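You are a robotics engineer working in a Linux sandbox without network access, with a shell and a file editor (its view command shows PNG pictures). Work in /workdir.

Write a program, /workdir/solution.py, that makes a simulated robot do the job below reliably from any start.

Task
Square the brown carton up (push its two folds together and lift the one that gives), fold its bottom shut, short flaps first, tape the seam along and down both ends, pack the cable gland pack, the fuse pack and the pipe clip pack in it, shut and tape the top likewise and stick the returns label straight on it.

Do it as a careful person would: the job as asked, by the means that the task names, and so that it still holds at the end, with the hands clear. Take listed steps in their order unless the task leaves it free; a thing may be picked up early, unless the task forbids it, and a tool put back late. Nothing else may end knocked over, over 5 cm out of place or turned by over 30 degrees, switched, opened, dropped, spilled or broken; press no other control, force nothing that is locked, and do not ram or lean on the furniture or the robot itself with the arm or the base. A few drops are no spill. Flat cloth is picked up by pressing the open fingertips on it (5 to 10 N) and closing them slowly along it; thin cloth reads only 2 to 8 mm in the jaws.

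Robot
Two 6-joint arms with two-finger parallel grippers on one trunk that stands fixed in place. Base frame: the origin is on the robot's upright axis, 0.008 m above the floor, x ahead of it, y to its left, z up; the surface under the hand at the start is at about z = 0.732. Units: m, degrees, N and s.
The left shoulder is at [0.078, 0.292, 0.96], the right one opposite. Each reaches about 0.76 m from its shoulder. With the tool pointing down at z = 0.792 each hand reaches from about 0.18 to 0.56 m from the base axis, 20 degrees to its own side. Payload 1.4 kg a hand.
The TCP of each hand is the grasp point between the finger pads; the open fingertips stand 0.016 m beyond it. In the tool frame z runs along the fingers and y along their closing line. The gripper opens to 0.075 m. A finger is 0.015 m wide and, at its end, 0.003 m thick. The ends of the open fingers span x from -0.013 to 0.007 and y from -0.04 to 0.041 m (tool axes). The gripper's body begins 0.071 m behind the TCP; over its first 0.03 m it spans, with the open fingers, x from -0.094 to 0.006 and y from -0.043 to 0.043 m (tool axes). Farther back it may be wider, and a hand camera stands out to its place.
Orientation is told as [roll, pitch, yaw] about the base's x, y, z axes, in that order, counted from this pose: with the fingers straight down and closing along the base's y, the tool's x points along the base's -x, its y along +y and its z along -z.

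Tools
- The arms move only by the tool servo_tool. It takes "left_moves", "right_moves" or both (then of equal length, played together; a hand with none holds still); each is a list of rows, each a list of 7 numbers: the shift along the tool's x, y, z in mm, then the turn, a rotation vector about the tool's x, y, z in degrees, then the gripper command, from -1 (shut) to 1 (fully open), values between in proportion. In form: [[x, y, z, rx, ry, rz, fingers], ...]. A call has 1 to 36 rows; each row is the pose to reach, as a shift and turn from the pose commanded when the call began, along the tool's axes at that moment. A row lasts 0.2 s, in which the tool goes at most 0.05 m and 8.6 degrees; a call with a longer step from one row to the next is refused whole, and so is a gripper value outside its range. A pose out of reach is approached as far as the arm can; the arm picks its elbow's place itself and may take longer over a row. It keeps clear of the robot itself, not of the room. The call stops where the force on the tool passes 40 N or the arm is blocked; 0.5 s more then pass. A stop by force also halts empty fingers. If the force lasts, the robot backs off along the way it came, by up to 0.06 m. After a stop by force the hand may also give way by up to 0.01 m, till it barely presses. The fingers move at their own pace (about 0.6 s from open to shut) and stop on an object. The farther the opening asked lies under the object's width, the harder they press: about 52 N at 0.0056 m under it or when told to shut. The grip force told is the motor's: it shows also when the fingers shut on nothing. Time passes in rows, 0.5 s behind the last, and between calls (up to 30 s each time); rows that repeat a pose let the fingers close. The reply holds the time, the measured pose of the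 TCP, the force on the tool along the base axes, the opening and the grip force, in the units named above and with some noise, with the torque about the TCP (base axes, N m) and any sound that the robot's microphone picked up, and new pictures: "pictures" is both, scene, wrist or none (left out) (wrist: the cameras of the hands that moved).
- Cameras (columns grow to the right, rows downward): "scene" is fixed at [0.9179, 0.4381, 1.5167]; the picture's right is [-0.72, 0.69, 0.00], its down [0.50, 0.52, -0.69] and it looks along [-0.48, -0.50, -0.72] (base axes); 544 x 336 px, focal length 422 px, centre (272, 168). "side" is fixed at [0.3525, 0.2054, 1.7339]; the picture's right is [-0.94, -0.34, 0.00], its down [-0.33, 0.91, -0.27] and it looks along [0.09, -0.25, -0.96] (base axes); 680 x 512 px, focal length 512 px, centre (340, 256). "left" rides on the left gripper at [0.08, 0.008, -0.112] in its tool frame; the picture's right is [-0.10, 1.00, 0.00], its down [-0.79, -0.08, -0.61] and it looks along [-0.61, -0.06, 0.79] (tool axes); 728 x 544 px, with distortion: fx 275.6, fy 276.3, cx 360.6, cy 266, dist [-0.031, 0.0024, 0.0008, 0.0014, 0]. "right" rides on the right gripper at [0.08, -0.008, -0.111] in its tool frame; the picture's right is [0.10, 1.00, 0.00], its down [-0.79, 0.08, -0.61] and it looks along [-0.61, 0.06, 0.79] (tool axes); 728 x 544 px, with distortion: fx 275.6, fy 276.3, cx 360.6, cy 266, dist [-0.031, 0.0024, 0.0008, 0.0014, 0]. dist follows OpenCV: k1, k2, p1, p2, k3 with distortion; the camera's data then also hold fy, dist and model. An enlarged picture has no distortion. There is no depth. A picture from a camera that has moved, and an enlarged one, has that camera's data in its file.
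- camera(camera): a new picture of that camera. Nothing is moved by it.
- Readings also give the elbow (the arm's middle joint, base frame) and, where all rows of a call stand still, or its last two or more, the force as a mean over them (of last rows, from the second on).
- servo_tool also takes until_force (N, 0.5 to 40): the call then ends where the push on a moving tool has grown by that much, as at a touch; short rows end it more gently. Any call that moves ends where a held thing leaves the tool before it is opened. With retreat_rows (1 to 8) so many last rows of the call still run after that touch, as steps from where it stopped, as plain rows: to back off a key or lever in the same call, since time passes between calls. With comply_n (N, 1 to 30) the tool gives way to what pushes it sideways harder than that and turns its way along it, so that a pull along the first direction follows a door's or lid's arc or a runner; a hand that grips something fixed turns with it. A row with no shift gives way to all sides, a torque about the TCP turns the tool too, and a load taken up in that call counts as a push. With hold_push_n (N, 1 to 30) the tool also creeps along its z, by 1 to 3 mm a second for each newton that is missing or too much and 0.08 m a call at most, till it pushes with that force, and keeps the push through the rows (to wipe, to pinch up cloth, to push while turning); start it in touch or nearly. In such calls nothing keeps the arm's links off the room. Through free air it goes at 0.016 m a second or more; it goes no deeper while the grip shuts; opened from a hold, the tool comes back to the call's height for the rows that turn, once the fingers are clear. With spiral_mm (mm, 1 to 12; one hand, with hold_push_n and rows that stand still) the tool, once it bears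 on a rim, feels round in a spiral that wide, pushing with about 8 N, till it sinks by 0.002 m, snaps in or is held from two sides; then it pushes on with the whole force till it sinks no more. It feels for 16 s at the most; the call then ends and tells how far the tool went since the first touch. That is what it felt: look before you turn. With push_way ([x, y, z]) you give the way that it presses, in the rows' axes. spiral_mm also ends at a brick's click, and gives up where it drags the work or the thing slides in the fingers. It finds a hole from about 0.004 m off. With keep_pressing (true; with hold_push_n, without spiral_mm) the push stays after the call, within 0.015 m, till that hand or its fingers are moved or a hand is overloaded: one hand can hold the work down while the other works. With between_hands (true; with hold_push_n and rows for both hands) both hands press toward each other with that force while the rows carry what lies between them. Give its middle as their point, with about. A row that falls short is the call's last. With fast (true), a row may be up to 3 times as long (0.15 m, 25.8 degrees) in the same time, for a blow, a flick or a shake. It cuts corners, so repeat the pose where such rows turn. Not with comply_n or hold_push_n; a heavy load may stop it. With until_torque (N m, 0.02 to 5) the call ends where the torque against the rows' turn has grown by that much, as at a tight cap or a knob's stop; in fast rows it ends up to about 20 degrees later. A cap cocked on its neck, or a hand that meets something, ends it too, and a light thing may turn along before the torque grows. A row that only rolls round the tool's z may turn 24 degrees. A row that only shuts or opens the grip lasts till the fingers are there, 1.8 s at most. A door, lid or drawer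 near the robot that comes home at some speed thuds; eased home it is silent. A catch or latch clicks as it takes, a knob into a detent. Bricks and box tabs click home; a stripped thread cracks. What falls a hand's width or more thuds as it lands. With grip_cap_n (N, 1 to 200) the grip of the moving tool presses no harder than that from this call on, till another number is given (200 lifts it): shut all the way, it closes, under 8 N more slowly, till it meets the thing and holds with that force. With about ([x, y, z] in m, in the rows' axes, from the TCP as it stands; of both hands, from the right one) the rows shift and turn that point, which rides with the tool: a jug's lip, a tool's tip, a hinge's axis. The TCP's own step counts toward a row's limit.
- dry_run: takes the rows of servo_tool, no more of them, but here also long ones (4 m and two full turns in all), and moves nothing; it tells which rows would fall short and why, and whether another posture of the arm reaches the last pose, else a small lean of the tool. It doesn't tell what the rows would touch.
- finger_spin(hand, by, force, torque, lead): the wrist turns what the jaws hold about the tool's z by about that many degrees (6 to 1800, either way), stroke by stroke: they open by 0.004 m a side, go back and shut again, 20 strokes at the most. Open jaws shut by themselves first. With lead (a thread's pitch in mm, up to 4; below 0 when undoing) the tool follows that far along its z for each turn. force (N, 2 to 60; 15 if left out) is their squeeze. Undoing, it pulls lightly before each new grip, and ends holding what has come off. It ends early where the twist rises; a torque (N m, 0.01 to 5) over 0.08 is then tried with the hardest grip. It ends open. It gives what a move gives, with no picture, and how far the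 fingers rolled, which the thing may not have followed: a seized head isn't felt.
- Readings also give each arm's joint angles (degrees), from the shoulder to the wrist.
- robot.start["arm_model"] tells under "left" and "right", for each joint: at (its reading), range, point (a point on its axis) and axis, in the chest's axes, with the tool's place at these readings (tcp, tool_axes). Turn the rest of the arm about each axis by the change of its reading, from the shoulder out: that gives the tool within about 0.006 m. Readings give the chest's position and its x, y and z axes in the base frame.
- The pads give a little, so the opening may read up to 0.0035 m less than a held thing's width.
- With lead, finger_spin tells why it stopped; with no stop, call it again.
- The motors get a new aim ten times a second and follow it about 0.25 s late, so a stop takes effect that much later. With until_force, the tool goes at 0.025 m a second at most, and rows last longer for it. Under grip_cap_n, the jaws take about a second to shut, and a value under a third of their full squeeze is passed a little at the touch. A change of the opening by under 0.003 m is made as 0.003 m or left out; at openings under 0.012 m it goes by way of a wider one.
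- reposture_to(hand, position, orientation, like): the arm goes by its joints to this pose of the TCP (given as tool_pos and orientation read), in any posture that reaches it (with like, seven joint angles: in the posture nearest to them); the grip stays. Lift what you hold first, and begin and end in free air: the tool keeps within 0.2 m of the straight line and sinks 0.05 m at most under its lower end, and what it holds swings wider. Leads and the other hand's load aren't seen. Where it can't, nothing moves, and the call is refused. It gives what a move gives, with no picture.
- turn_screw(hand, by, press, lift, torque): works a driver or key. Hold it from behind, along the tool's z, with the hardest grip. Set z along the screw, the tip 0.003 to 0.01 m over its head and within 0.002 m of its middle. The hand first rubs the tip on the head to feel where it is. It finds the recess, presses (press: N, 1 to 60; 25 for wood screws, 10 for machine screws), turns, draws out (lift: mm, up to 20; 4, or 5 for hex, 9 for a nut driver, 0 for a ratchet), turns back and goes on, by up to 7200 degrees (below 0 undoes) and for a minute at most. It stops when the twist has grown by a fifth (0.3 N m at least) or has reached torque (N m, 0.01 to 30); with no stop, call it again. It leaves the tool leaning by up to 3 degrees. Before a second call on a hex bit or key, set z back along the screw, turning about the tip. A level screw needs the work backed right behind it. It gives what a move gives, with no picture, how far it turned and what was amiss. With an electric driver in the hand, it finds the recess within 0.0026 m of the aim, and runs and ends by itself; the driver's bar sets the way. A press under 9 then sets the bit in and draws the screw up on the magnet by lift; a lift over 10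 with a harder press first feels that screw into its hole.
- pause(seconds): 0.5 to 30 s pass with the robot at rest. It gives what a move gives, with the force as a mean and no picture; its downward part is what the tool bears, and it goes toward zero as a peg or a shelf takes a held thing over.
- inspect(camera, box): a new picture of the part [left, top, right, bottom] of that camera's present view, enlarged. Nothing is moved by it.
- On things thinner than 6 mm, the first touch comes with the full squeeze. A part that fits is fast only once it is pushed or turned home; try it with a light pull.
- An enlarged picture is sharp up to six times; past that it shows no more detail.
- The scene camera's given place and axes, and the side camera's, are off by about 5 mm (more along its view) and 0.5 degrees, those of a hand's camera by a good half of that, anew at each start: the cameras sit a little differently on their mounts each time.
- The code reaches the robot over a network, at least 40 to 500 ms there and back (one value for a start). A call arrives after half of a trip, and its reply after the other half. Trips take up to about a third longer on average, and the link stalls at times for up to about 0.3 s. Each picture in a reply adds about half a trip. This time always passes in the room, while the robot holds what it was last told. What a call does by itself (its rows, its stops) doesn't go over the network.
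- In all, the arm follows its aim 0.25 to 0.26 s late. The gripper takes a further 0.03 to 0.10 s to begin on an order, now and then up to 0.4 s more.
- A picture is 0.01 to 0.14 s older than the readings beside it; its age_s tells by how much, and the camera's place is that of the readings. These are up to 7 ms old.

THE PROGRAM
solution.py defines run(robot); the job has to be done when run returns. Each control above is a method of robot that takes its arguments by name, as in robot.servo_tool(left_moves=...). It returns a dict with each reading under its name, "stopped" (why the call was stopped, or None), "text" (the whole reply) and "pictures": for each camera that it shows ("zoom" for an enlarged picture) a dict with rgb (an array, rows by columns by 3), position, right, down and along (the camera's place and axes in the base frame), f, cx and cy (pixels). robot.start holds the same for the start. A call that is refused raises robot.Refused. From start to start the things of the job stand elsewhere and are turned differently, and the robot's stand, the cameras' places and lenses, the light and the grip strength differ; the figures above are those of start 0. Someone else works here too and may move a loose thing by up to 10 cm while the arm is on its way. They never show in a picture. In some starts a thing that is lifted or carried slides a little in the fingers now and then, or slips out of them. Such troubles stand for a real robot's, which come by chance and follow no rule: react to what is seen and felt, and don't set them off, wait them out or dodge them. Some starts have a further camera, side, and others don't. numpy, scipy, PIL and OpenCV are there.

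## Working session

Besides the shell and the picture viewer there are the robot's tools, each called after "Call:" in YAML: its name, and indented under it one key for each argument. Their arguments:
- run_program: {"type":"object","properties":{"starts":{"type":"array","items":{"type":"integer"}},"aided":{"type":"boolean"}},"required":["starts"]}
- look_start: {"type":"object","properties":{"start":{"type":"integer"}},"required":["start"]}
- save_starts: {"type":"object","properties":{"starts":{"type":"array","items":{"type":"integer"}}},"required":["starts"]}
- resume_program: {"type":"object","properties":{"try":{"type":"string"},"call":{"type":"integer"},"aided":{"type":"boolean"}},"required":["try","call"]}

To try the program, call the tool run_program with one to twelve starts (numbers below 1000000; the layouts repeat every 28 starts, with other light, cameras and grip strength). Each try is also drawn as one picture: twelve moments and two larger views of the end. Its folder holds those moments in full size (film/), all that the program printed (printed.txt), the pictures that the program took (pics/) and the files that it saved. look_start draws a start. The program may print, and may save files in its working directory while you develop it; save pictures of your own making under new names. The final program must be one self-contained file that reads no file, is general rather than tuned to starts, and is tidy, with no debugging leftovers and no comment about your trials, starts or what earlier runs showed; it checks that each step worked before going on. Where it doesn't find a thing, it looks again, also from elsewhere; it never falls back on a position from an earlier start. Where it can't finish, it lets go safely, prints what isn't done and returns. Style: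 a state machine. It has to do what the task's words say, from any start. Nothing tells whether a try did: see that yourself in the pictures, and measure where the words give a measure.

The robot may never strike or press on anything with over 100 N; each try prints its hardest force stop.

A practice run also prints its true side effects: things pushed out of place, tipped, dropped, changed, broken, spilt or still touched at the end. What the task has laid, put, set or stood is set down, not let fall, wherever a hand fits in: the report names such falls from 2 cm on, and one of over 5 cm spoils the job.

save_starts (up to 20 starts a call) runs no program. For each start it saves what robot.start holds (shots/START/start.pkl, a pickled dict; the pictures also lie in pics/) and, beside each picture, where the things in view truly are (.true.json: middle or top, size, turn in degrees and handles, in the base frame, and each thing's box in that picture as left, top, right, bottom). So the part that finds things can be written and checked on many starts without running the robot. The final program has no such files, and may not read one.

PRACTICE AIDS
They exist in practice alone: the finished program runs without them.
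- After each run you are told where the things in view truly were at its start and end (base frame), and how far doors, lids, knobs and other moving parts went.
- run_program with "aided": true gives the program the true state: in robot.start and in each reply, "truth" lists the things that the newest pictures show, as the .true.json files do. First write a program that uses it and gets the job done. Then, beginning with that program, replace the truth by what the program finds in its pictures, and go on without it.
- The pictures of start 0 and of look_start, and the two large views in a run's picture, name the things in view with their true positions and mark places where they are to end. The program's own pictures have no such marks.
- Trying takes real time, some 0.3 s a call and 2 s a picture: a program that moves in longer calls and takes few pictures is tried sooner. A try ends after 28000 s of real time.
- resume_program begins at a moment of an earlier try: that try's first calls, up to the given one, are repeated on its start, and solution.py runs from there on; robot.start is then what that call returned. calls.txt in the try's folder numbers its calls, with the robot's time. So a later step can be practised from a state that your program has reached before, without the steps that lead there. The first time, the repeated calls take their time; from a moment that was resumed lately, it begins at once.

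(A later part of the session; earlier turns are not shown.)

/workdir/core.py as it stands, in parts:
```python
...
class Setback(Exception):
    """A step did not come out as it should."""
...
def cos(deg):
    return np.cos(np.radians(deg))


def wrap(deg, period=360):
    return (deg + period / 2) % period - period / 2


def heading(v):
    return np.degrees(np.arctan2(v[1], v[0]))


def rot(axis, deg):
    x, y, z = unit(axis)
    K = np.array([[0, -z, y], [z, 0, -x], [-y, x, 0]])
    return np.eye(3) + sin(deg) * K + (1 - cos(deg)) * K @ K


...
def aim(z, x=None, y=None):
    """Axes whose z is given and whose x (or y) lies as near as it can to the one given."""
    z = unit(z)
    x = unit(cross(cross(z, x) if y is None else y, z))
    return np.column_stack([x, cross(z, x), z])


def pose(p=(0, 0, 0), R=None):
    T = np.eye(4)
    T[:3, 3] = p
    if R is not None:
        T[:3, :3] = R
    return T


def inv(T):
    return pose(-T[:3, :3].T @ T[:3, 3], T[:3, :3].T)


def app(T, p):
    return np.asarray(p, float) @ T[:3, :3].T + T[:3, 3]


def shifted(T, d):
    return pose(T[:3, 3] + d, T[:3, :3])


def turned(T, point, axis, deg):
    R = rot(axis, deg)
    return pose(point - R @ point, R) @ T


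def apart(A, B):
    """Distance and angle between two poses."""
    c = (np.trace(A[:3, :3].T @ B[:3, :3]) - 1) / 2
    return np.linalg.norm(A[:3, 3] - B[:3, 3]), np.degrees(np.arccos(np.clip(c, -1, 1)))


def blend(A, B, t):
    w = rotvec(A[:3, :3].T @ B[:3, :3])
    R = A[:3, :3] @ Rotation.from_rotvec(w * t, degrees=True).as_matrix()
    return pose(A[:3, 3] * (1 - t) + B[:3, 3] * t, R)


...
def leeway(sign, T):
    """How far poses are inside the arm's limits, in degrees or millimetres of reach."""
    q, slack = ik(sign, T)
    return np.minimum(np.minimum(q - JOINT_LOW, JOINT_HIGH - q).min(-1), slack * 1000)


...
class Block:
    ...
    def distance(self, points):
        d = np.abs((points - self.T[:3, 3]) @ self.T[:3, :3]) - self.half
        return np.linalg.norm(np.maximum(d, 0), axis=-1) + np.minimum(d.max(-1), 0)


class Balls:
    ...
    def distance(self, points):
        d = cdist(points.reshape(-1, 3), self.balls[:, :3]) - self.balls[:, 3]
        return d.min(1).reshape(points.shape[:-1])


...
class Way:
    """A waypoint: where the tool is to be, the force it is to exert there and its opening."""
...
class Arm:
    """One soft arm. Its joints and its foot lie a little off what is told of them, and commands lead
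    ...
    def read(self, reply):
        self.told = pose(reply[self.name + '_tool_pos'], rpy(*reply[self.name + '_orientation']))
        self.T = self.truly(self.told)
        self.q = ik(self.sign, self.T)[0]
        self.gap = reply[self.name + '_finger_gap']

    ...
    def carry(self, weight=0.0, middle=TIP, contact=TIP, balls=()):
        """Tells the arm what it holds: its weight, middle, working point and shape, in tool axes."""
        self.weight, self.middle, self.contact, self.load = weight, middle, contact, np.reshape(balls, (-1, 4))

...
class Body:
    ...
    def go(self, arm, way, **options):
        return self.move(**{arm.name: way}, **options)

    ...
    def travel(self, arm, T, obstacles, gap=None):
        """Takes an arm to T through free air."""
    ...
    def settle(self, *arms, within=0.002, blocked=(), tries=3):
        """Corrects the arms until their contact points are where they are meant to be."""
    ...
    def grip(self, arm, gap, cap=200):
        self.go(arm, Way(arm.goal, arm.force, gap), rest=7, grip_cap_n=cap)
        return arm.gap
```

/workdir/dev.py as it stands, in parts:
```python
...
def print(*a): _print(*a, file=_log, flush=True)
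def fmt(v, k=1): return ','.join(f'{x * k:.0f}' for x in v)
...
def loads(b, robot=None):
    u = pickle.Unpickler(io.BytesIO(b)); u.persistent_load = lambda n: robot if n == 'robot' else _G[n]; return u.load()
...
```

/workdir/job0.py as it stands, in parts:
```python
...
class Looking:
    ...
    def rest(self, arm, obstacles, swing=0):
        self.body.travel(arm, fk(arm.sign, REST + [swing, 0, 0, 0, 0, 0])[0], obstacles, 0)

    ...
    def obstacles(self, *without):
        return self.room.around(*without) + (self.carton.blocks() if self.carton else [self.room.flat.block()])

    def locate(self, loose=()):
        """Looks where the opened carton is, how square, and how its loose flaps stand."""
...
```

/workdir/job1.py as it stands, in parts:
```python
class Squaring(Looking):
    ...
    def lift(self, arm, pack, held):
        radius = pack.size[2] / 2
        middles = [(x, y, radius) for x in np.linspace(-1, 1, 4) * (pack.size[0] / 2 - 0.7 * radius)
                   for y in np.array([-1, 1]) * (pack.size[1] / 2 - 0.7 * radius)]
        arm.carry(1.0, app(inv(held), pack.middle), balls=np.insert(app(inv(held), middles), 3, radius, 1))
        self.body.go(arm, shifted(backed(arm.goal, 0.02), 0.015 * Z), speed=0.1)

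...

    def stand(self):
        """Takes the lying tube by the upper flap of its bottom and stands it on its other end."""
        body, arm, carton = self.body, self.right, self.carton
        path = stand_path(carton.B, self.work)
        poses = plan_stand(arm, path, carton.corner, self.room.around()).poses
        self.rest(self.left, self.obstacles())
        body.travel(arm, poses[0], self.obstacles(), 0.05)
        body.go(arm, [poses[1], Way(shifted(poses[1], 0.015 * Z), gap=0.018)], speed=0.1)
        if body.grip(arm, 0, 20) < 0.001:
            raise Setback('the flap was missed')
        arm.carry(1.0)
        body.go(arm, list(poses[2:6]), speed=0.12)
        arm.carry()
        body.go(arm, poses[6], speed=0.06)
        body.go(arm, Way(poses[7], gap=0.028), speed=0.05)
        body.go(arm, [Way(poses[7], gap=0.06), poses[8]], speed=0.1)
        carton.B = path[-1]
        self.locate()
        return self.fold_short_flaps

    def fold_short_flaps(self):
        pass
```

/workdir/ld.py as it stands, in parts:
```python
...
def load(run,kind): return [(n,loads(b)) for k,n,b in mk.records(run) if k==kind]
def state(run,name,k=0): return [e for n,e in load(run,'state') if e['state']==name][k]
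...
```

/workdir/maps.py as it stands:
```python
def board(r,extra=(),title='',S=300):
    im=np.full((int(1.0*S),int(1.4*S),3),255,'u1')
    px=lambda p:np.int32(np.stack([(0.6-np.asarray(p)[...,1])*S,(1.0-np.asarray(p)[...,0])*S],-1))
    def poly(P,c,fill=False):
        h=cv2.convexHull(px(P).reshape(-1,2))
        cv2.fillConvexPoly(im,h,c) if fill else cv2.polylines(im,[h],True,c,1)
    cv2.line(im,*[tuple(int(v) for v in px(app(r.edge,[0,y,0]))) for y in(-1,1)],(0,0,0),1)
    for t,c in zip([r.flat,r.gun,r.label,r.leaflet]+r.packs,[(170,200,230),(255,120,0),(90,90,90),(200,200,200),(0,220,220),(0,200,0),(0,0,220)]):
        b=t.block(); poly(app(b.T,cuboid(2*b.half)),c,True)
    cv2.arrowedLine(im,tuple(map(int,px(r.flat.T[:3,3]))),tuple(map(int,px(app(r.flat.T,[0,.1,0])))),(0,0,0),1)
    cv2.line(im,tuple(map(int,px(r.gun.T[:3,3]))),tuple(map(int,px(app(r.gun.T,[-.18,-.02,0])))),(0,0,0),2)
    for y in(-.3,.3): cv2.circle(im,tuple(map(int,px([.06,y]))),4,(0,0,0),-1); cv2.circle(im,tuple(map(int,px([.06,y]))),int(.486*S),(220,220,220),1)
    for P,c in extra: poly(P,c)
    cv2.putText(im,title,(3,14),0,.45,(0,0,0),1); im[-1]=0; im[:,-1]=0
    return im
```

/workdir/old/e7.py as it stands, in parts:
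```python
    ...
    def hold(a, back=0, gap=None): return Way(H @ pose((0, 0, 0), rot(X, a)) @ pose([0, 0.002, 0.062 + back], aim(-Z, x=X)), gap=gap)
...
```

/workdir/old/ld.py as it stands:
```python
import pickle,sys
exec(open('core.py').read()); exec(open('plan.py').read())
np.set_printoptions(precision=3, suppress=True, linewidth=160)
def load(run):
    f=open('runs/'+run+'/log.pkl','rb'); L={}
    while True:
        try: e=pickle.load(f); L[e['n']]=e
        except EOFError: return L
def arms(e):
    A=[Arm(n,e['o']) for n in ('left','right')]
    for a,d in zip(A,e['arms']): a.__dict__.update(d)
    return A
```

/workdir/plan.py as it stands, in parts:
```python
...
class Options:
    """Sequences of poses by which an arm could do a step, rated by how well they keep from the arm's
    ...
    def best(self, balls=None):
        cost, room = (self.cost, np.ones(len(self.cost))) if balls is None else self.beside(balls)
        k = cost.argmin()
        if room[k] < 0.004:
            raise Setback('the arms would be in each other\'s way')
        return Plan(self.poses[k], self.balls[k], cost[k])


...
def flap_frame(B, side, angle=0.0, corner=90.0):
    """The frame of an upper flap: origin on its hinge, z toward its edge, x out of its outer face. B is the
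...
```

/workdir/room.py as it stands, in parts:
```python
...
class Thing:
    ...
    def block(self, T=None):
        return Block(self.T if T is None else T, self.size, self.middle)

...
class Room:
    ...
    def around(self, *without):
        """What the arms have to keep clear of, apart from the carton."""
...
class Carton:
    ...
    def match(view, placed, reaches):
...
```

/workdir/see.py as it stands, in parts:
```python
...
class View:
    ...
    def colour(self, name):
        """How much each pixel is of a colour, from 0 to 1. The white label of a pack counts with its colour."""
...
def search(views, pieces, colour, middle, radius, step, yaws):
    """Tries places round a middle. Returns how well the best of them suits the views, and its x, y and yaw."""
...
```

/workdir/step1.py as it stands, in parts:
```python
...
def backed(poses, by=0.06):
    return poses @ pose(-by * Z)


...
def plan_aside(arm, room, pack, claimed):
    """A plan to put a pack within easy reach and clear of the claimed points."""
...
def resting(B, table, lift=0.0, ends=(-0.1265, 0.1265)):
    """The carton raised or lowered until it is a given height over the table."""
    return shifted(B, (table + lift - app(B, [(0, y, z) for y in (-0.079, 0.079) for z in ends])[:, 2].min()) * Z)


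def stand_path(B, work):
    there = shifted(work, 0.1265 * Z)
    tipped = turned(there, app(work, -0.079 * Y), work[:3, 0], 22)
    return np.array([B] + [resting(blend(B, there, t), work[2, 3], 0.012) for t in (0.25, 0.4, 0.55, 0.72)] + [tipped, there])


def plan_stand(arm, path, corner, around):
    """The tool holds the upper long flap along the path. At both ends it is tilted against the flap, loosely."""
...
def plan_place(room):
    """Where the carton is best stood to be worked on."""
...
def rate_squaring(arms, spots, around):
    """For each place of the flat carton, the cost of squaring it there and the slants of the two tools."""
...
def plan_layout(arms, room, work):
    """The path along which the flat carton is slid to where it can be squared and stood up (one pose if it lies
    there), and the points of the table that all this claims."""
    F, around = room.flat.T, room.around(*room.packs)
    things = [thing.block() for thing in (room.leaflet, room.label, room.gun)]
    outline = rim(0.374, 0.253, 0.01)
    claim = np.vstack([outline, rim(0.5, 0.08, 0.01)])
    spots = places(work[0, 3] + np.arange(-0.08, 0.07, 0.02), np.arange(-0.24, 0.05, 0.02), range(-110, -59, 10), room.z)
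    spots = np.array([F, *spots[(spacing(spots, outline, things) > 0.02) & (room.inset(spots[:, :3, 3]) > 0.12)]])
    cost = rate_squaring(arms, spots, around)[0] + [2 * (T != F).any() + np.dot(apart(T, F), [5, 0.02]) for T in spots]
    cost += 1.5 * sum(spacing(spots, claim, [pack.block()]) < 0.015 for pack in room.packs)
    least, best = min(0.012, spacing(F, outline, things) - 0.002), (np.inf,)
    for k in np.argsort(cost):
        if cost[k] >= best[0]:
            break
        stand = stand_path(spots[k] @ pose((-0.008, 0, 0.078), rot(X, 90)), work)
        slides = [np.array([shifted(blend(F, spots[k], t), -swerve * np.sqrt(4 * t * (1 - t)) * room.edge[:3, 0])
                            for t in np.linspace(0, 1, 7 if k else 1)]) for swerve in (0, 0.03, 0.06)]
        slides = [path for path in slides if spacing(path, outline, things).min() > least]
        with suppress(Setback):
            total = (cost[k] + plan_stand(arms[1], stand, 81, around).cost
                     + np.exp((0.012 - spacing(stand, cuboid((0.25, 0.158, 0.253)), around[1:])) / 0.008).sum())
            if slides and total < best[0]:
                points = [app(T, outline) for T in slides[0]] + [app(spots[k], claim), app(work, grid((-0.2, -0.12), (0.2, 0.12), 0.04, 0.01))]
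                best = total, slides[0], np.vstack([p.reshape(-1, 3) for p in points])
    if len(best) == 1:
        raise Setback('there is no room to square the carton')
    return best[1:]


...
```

```bash
cd /workdir && export OMP_NUM_THREADS=1 && awk '$1>=88 && $1<=110' runs/065_start19/log.txt | cut -c1-150; awk '$1>=137 && $1<=150' runs/065_start14/log.txt | cut -c1-150; cat > t.py <<'E'
exec(open('ld.py').read())
for s in (0,14,19):
    j=state('065_start%d'%s,'stand')['job']; path=stand_path(j.carton.B,j.work); p=plan_stand(j.right,path,j.carton.corner,j.room.around())
    print(s,fmt(j.work[:3,3],1000),heading(j.work[:,0]),p.cost,'slant',np.degrees(np.arcsin(p.poses[3][:3,2]@path[2][:3,0])),leeway(-1,p.poses).round())
E
python3 t.py
```

```text
  89 travel l 305,300,1023 e -2,-0,1 F -0,0,-1 g 0 # wall 92  @482,-166,816 y-95 t0 
  90 travel r 329,-159,891 e 0,1,2 F 0,1,-0 g 50 # wall 92  @482,-166,816 y-95 t0 
  91 stand r 375,-165,902 e -3,-0,-2 F 1,-1,0 g 18 # wall 88  @490,-169,818 y-99 t1 
  92 grip r 380,-162,911 e 2,2,7 F -0,-2,-1 g 4 # wall 91 bbf=-10 @496,-168,818 y-97 t2 
  93 stand r 478,-122,1031 e 6,4,15 F -0,-1,-3 g 4 # wall 99 bbf=-8 @507,-141,894 y-66 t48 
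  94 stand r 440,-151,1014 e 9,6,11 F -0,-0,-2 g 4 # wall 116 bbf=-9 ftf=6 lbf=-3 @475,-168,879 y-54 t49 
  95 stand r 508,-93,963 e 0,1,1 F -0,-0,-1 g 26 # wall 100 ftf=3 lbf=-2 @496,-168,906 y-88 t49 
  96 stand r 470,-77,998 e 0,-2,-6 F -2,0,2 g 60 # wall 88  @444,-112,887 y-98 t46 
  101 travel l 381,91,1020 e 1,3,-1 F 1,-3,-0 g 0 # wall 86  @448,-110,883 y-99 t47 
  106 travel r 338,-138,1051 e 1,-2,-1 F -2,1,1 g 60 # wall 83  @362,-126,816 y-99 t0 
  137 travel l 306,301,1023 e -2,1,1 F -0,0,-1 g 0 # wall 92  @466,-190,810 y-112 t0 
  138 travel r 325,-143,880 e 0,1,-1 F 0,0,0 g 50 # wall 92  @466,-190,810 y-112 t0 
  139 stand r 371,-163,895 e -1,-1,-1 F 1,-0,0 g 18 # wall 91  @466,-190,814 y-112 t2 
  140 grip r 375,-162,905 e 3,0,9 F -1,-1,-1 g 3 # wall 92 bbf=-12 @468,-188,812 y-112 t3 
  141 stand r 495,-117,1017 e 6,2,13 F -0,-1,-3 g 3 # wall 98 bbf=-5 @499,-142,894 y-68 t57 
  142 stand r 466,-140,1001 e 6,3,7 F -0,-0,-1 g 3 # wall 108 bbf=-5 @469,-158,876 y-51 t60 
  143 stand r 545,-73,972 e 9,7,20 F -1,-1,-2 g 28 # wall 92 ftf=7 @520,-137,862 y-46 t85 
  144 stand r 505,-78,1004 e -1,-1,-0 F -1,-0,1 g 60 # wall 90  @510,-142,858 y-37 t90 
0 460,-130,732 -50.0 1.6189526989096534 slant -7.045054607413513e-15 [20. 18. 24. 41. 47. 29. 14. 18. 17.]
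14 470,-130,731 -50.0 0.5464579005891752 slant 19.99999999999999 [15. 18. 15. 28. 40. 27. 23. 24. 26.]
19 440,-140,738 -50.0 1.5477328326664324 slant 39.99999999999999 [ 7. 16. 10. 18. 27. 25. 33. 31. 29.]
```

```bash
cd /workdir && export OMP_NUM_THREADS=1 && cat > sub.py <<'E'
import re
def sub(f,*pairs):
    s=open(f).read()
    for a,b in zip(pairs[::2],pairs[1::2]):
        assert s.count(a)>=1,(f,a); s=s.replace(a,b)
    open(f,'w').write(s)
def put(f,code):
    """replace (or append) the functions/methods given in code"""
    s=open(f).read(); ind=re.match(r'\n*( *)',code).group(1)
    for part in re.split(r'\n+(?=%s(?:def|class) )'%ind,code.strip('\n')):
        head=re.match(r' *(?:def|class) \w+',part).group()
        m=re.search(r'^%s\b.*?(?=\n+ {0,%d}\S|\n*\Z)'%(re.escape(head),len(ind)),s,re.M|re.S)
        s=s[:m.start()]+part+s[m.end():] if m else s.rstrip('\n')+('\n\n' if ind else '\n\n\n')+part+'\n'
    open(f,'w').write(s)
E
python3 - <<'E'
from sub import *
put('step1.py','''
def tipping(B, there, table, stages, ends=(-0.1265, 0.1265)):
    """The carton on its way to a pose, with its seam level. Stages give the share of the way and the lift."""
    turn = wrap(heading(there[:, 0]) - heading(B[:, 0]))
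    roll = heading((B[:3, :3].T @ rot(Z, -turn) @ there[:3, 1])[1:])
    return np.array([resting(pose(blend(B, there, min(t, 1))[:3, 3], rot(Z, turn * min(t, 1)) @ B[:3, :3] @ rot(X, roll * t)),
                             table, lift, ends) for t, lift in stages])

def stand_path(B, work):
    """Hanging by its flap the carton droops, so it is turned a little past upright."""
    return tipping(B, shifted(work, 0.1265 * Z), work[2, 3], [(0, 0), (0.25, 0.015), (0.5, 0.025), (0.8, 0.025), (1.07, 0.02), (1.04, 0)])

def plan_stand(arm, path, corner, around):
    """The tool holds the upper long flap along the path. It comes at it a little from above."""
    ways, slants = [], np.arange(-60, 1, 10)
    for slant in slants:
        poses = path @ flap_frame(pose(), 1, 0, corner) @ pose((0, 0.075 * cos(corner), 0.057), rot(X, slant) @ aim(-Z, x=Y))
        poses[0] = turned(poses[0], poses[0, :3, 3], path[0, :3, 0], -12)
        ways.append([shifted(poses[0], 0.05 * path[0, :3, 2]), *poses, backed(poses[-1], 0.07)])
    return Options(arm, ways, [around] * len(ways[0]), 0.05, (slants / 50) ** 2).best()
''')
sub('step1.py','plan_stand(arms[1]','plan_stand(arms[0]')
put('job1.py','''
    def stand(self):
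        """Takes the lying tube by the upper flap of its bottom and stands it on its other end."""
        body, arm, carton = self.body, self.left, self.carton
        path = stand_path(carton.B, self.work)
        poses = plan_stand(arm, path, carton.corner, self.room.around()).poses
        self.rest(self.right, self.obstacles(), 15)
        body.travel(arm, poses[0], self.obstacles(), 0.05)
        body.go(arm, [poses[1], Way(shifted(poses[1], 0.005 * Z), gap=0.018)], speed=0.1)
        if body.grip(arm, 0, 40) < 0.001:
            raise Setback('the flap was missed')
        arm.carry(1.0, app(inv(poses[2]), path[1, :3, 3]))
        body.go(arm, list(poses[2:-2]), speed=0.12)
        body.settle(arm)
        body.go(arm, poses[-2], speed=0.04)
        arm.carry()
        body.go(arm, [poses[-2], Way(poses[-2], gap=0.012)], rest=3)
        body.grip(arm, 0.05)
        body.go(arm, poses[-1], speed=0.1)
        carton.B = shifted(self.work, 0.1265 * Z)
        self.locate()
        return self.fold_short_flaps
''')
E
cat > t.py <<'E'
exec(open('ld.py').read())
L=loads(open('lay.pkl','rb').read()); d=pickle.load(open('shots/0/start.pkl','rb')); A=[Arm(n,d) for n in('left','right')]
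for s,r in L.items():
    W=plan_place(r); tx=''
    try:
        P,cl=plan_layout(A,r,W); c,sl=rate_squaring(A,P[-1:],r.around(*r.packs)); path=stand_path(P[-1]@pose((-.008,0,.078),rot(X,90)),W); p=plan_stand(A[0],path,85,r.around(*r.packs))
        tx='%s q%.1f %s s%.1f %.0f '%(fmt(np.multiply(apart(P[0],P[-1]),[100,1])),c[0],fmt(sl[0]),p.cost,np.degrees(np.arcsin(p.poses[3][:3,2]@path[2][:3,0])))
        for p in r.packs:
            if p.block().distance(cl).min()<.01: tx+=p.colour[0]; p.T=plan_aside(A[0],r,p,cl)[2]
    except Setback as e: tx+=str(e)
    print(s,tx,end=' | ')
E
python3 t.py
```

```text
0 10,68 q1.1 10,10 s3.6 50 y | 1 9,34 q1.3 10,20 s1.5 50 y | 2 9,7 q1.6 10,10 s1.5 50 yg | 3 14,28 q1.5 10,20 s2.4 50 gr | 4 8,9 q1.5 10,10 s2.1 50 y | 5 9,11 q1.3 0,20 s2.3 50 y | 6 0,0 q1.6 10,20 s1.9 50  | 7 4,48 q2.8 10,20 s2.2 50 g | 8 15,8 q1.1 10,0 s1.7 40 y | 9 7,19 q1.5 0,20 s2.1 50  | 10 0,0 q3.8 20,20 s2.3 50 y | 11 0,0 q4.6 20,10 s2.8 50  | 12 4,3 q1.8 0,20 s1.9 50  | 13 4,19 q2.0 10,20 s2.7 50 g | 14 5,17 q0.8 10,10 s1.5 50 yr | 15 0,0 q2.0 0,20 s1.5 50  | 16 6,11 q1.8 10,20 s1.9 50 g | 17 9,17 q1.5 0,20 s3.2 50  | 18 6,1 q1.0 0,10 s2.5 50 g | 19 0,0 q1.4 10,20 s1.3 50  | 20 10,2 q1.2 0,20 s2.2 50  | 21 6,1 q1.1 0,20 s2.1 50  | 22 8,17 q0.2 0,0 s1.9 40  | 23 9,41 q1.2 0,20 s2.1 50  | 24 8,15 q2.4 0,20 s1.3 50 yg | 25 5,2 q0.4 0,10 s1.7 50 g | 26 7,102 q2.1 20,10 s1.9 50  | 27 there is no room to square the carton | 
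```

```bash
cd /workdir
cat old/e7.py old/e8.py old/e10.py | cut -c1-220; grep -E 'rip|snap' runs/049_start22/log.txt | cut -c1-100
```

```text
def run(robot):
    b = Dev(robot); r = b.right
    c, yaw = box_now(b); B = pose(c, rot(Z, yaw))
    t = b.truth['brown carton back bottom flap']; H = pose(t['pivot'], rot(Z, yaw))
    def hold(a, back=0, gap=None): return Way(H @ pose((0, 0, 0), rot(X, a)) @ pose([0, 0.002, 0.062 + back], aim(-Z, x=X)), gap=gap)
    b.go(r, hold(3)); b.grip(r, 0, 15)
    for a in (20, 45, 70, 95):
        b.go(r, [hold(a - 12), hold(a)], speed=0.05); b.rep(a, r); b.angles(b.o['right_torque'])
    b.go(r, [hold(70), hold(50), hold(35)], speed=0.08); b.angles()
    b.go(r, [hold(35, gap=0.05)], rest=3); b.go(r, hold(35, 0.05)); b.angles()
    b.take(b.robot.pause(seconds=10)); b.angles()
    b.zoom('side', B[:3, 3] + 0.1 * Z, 0.2)
def run(robot):
    b = Dev(robot); C = flat_frame(b); cx = C[:3, 0]; r = b.right
    def tip(p, R): return C @ pose(np.array(p) - R @ TIP, R)
    R = aim([0.6, 0, -1], x=-Y)
    b.move(Way(tip([-0.09, 0, 0.05], R), gap=0), Way(tip([0.19, 0, 0.15], aim(-Z, x=-Y)), gap=0))
    b.move([tip([-0.09, 0, 0.008], R), Way(tip([-0.09, 0, 0.008], R), -20 * Z)], speed=0.04)
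    for ax, t in ((Y, 0), (Y, 40), (Y, 15), (Y, -15), (Y, -30), (X, 30), (X + Y, 35), (X - Y, 35)):
        R = aim(-Z, x=-Y) @ rot(ax, -t); print('n in tool', (-R[2]).round(2))
        for f in (4,):
            b.move(right=[tip([0.19, -0.03, 0.03], R)]); b.move(right=[tip([0.19, -0.03, 0.013], R), Way(tip([0.19, -0.03, 0.012], R), -f * Z)], speed=0.04)
            for x in (0.15, 0.23):
                b.move(right=Way(tip([x, -0.03, 0.012], R), -f * Z), speed=0.04, rest=5); b.rep(x, r)
            b.angles(); b.move(right=tip([0.19, -0.03, 0.04], R))
def run(robot):
    b = Dev(robot); rng = np.random.default_rng(1); out = []; L, R = b.arms; b.mem['z'] = 0.78; O = clutter(b) + [Block(pose((0.75, -0.2, 0.9)), (0.3, 0.5, 0.3))]
    b.travel(R, pose([0.4, -0.4, 1.05], rpy(0, -50, 0)), O)
    for i in range(18):
        p = np.array([rng.uniform(0.33, 0.45), rng.uniform(-0.1, 0.08), rng.uniform(0.92, 1.0)])
        T = at(p, ATTITUDES[rng.integers(0, len(ATTITUDES), 200)])[:, 0]; T = T[leeway(1, T) > 15]; T = T[L.clearance(ik(1, T)[0], O) > 0.02]
        b.travel(L, T[0], O, 0.02); BL = [Balls(L.balls(ik(1, L.T)[0]))]; n = 0
        for _ in range(400):
            T = at(BL[0].balls[rng.integers(0, 44), :3] + rng.normal(0, 0.06, 3), ATTITUDES[rng.integers(0, len(ATTITUDES), 60)])[:, 0]
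            far = T.copy(); far[:, 1, 3] -= 0.25; T = T[(leeway(-1, T) > 10) & (leeway(-1, far) > 10)]
            if not len(T): continue
            S = np.arange(0.25, 0, -0.003); P = np.array([shifted(T[0], -s * Y) for s in S]); D = R.clearance(ik(-1, P)[0], BL)
            if D[0] < 0.07 or D.min() > 0.0: continue
            P = P[np.argmax(D < 0.07):][:36]
            r = robot.dry_run(right_moves=[[*(1000 * M[:3, 3]).tolist(), *rotvec(M[:3, :3]).tolist(), 1.0] for M in inv(R.command) @ P])
            out.append((L.T, P, r['text'])); n += 1
            if n == 25: break
    pickle.dump(out, open('guard.pkl', 'wb'))
128 5 122,-4,2 e -2,-4,-2 F -4.9 -1.9 2.9 rip
130 5 122,-2,16 e -2,-2,-0 F -4.9 -1.0 1.7 rip
133 5 122,-0,34 e -2,-0,-0 F -5.0 -1.4 1.9 rip
143  104,-5,59 e -0,-5,-5 F 0.5 1.2 -6.8 rip
146  69,1,59 e -5,1,-5 F -1.0 -0.1 -5.7 rip
147  61,1,59 e -3,1,-5 F -1.1 -1.0 -4.7 rip
150  35,-1,59 e 1,-1,-5 F -1.4 -1.8 -4.0 rip
```

```bash
cd /workdir && sed -n 1,34p runs/049_start22/log.txt | grep -v wall | cut -c1-60 | paste - - ; ls runs/049_start22 runs/052_start22; grep -v wall runs/052_start22/log.txt | cut -c1-60 | head -24 | paste - -
```

```text
127 4 122,-2,-3 e -2,-2,-1 F -4.0 -1.9 2.3	128 5 122,-4,2 e -2,-4,-2 F -4.9 -1.9 2.9 rip
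129 5 122,-3,6 e -2,-3,-4 F -4.9 -1.7 2.5	130 5 122,-2,16 e -2,-2,-0 F -4.9 -1.0 1.7 rip
131 5 122,-1,22 e -2,-1,0 F -4.9 -0.9 1.5	132 5 122,1,27 e -2,1,-1 F -5.1 -1.6 2.2
133 5 122,-0,34 e -2,-0,-0 F -5.0 -1.4 1.9 rip	134 5 122,0,40 e -2,0,-0 F -5.0 -0.8 1.2
135  122,3,54 e -2,3,4 F -1.1 -1.2 1.4	136 corner 127,1,59 e 2,1,-1 F -0.4 -2.6 3.3
137 corner 125,-2,68 e 0,-2,0 F -0.3 -1.5 1.9	138 corner 121,2,74 e -1,2,2 F -0.1 -0.7 1.3
139 corner 116,-1,71 e 1,-1,-1 F 0.8 1.4 -1.5	140 corner 108,2,68 e -0,2,-0 F 0.3 0.4 -0.9
143  104,-5,59 e -0,-5,-5 F 0.5 1.2 -6.8 rip	144  103,-5,59 e 9,-5,-5 F -0.5 0.4 -5.6
145  99,-6,59 e 15,-6,-5 F -2.5 -1.6 -3.5	146  69,1,59 e -5,1,-5 F -1.0 -0.1 -5.7 rip
147  61,1,59 e -3,1,-5 F -1.1 -1.0 -4.7 rip	148  54,-0,59 e -0,-0,-5 F -0.6 -0.0 -6.2
149  46,0,59 e 2,0,-5 F -1.3 -1.3 -4.5	150  35,-1,59 e 1,-1,-5 F -1.4 -1.8 -4.0 rip
runs/049_start22:
calls.txt
film
film.png
log.pkl
log.txt
pics
printed.txt
solution.py

runs/052_start22:
calls.txt
film
film.png
log.pkl
log.txt
pics
printed.txt
solution.py
169 (-5, 0.03) -138,-0,76 e 2,-0,1 F -0.4 -0.4 1.4	170 (-5, 0.03) -144,1,20 e 1,1,-0 F -0.0 -0.3 -0.1
171 (-25, 0.03) -151,3,21 e -6,3,1 F 0.2 1.0 -1.7	172 (-25, 0.03) -142,1,20 e -4,1,-0 F 0.3 0.8 -1.1
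173 (-25, 0.03) -142,1,21 e -8,1,1 F 0.6 1.2 -1.4	174 (-25, 0.03) -137,2,20 e -7,2,0 F 0.5 0.4 -0.4
175 (-25, 0.03) -134,2,20 e -8,2,0 F 0.6 0.6 -0.5	178 (-25, 0.03) -147,-0,19 e -2,-0,-1 F 0.2 -0.5 -0.0
179 (-5, 0.03) -137,-2,81 e 3,-2,1 F 0.0 -0.2 0.2	180 (0, 0.03) -122,-0,80 e -2,-0,-0 F -0.3 0.8 1.5
SHORT 181 right row 3 (row 3: the arm would meet the other a	
```

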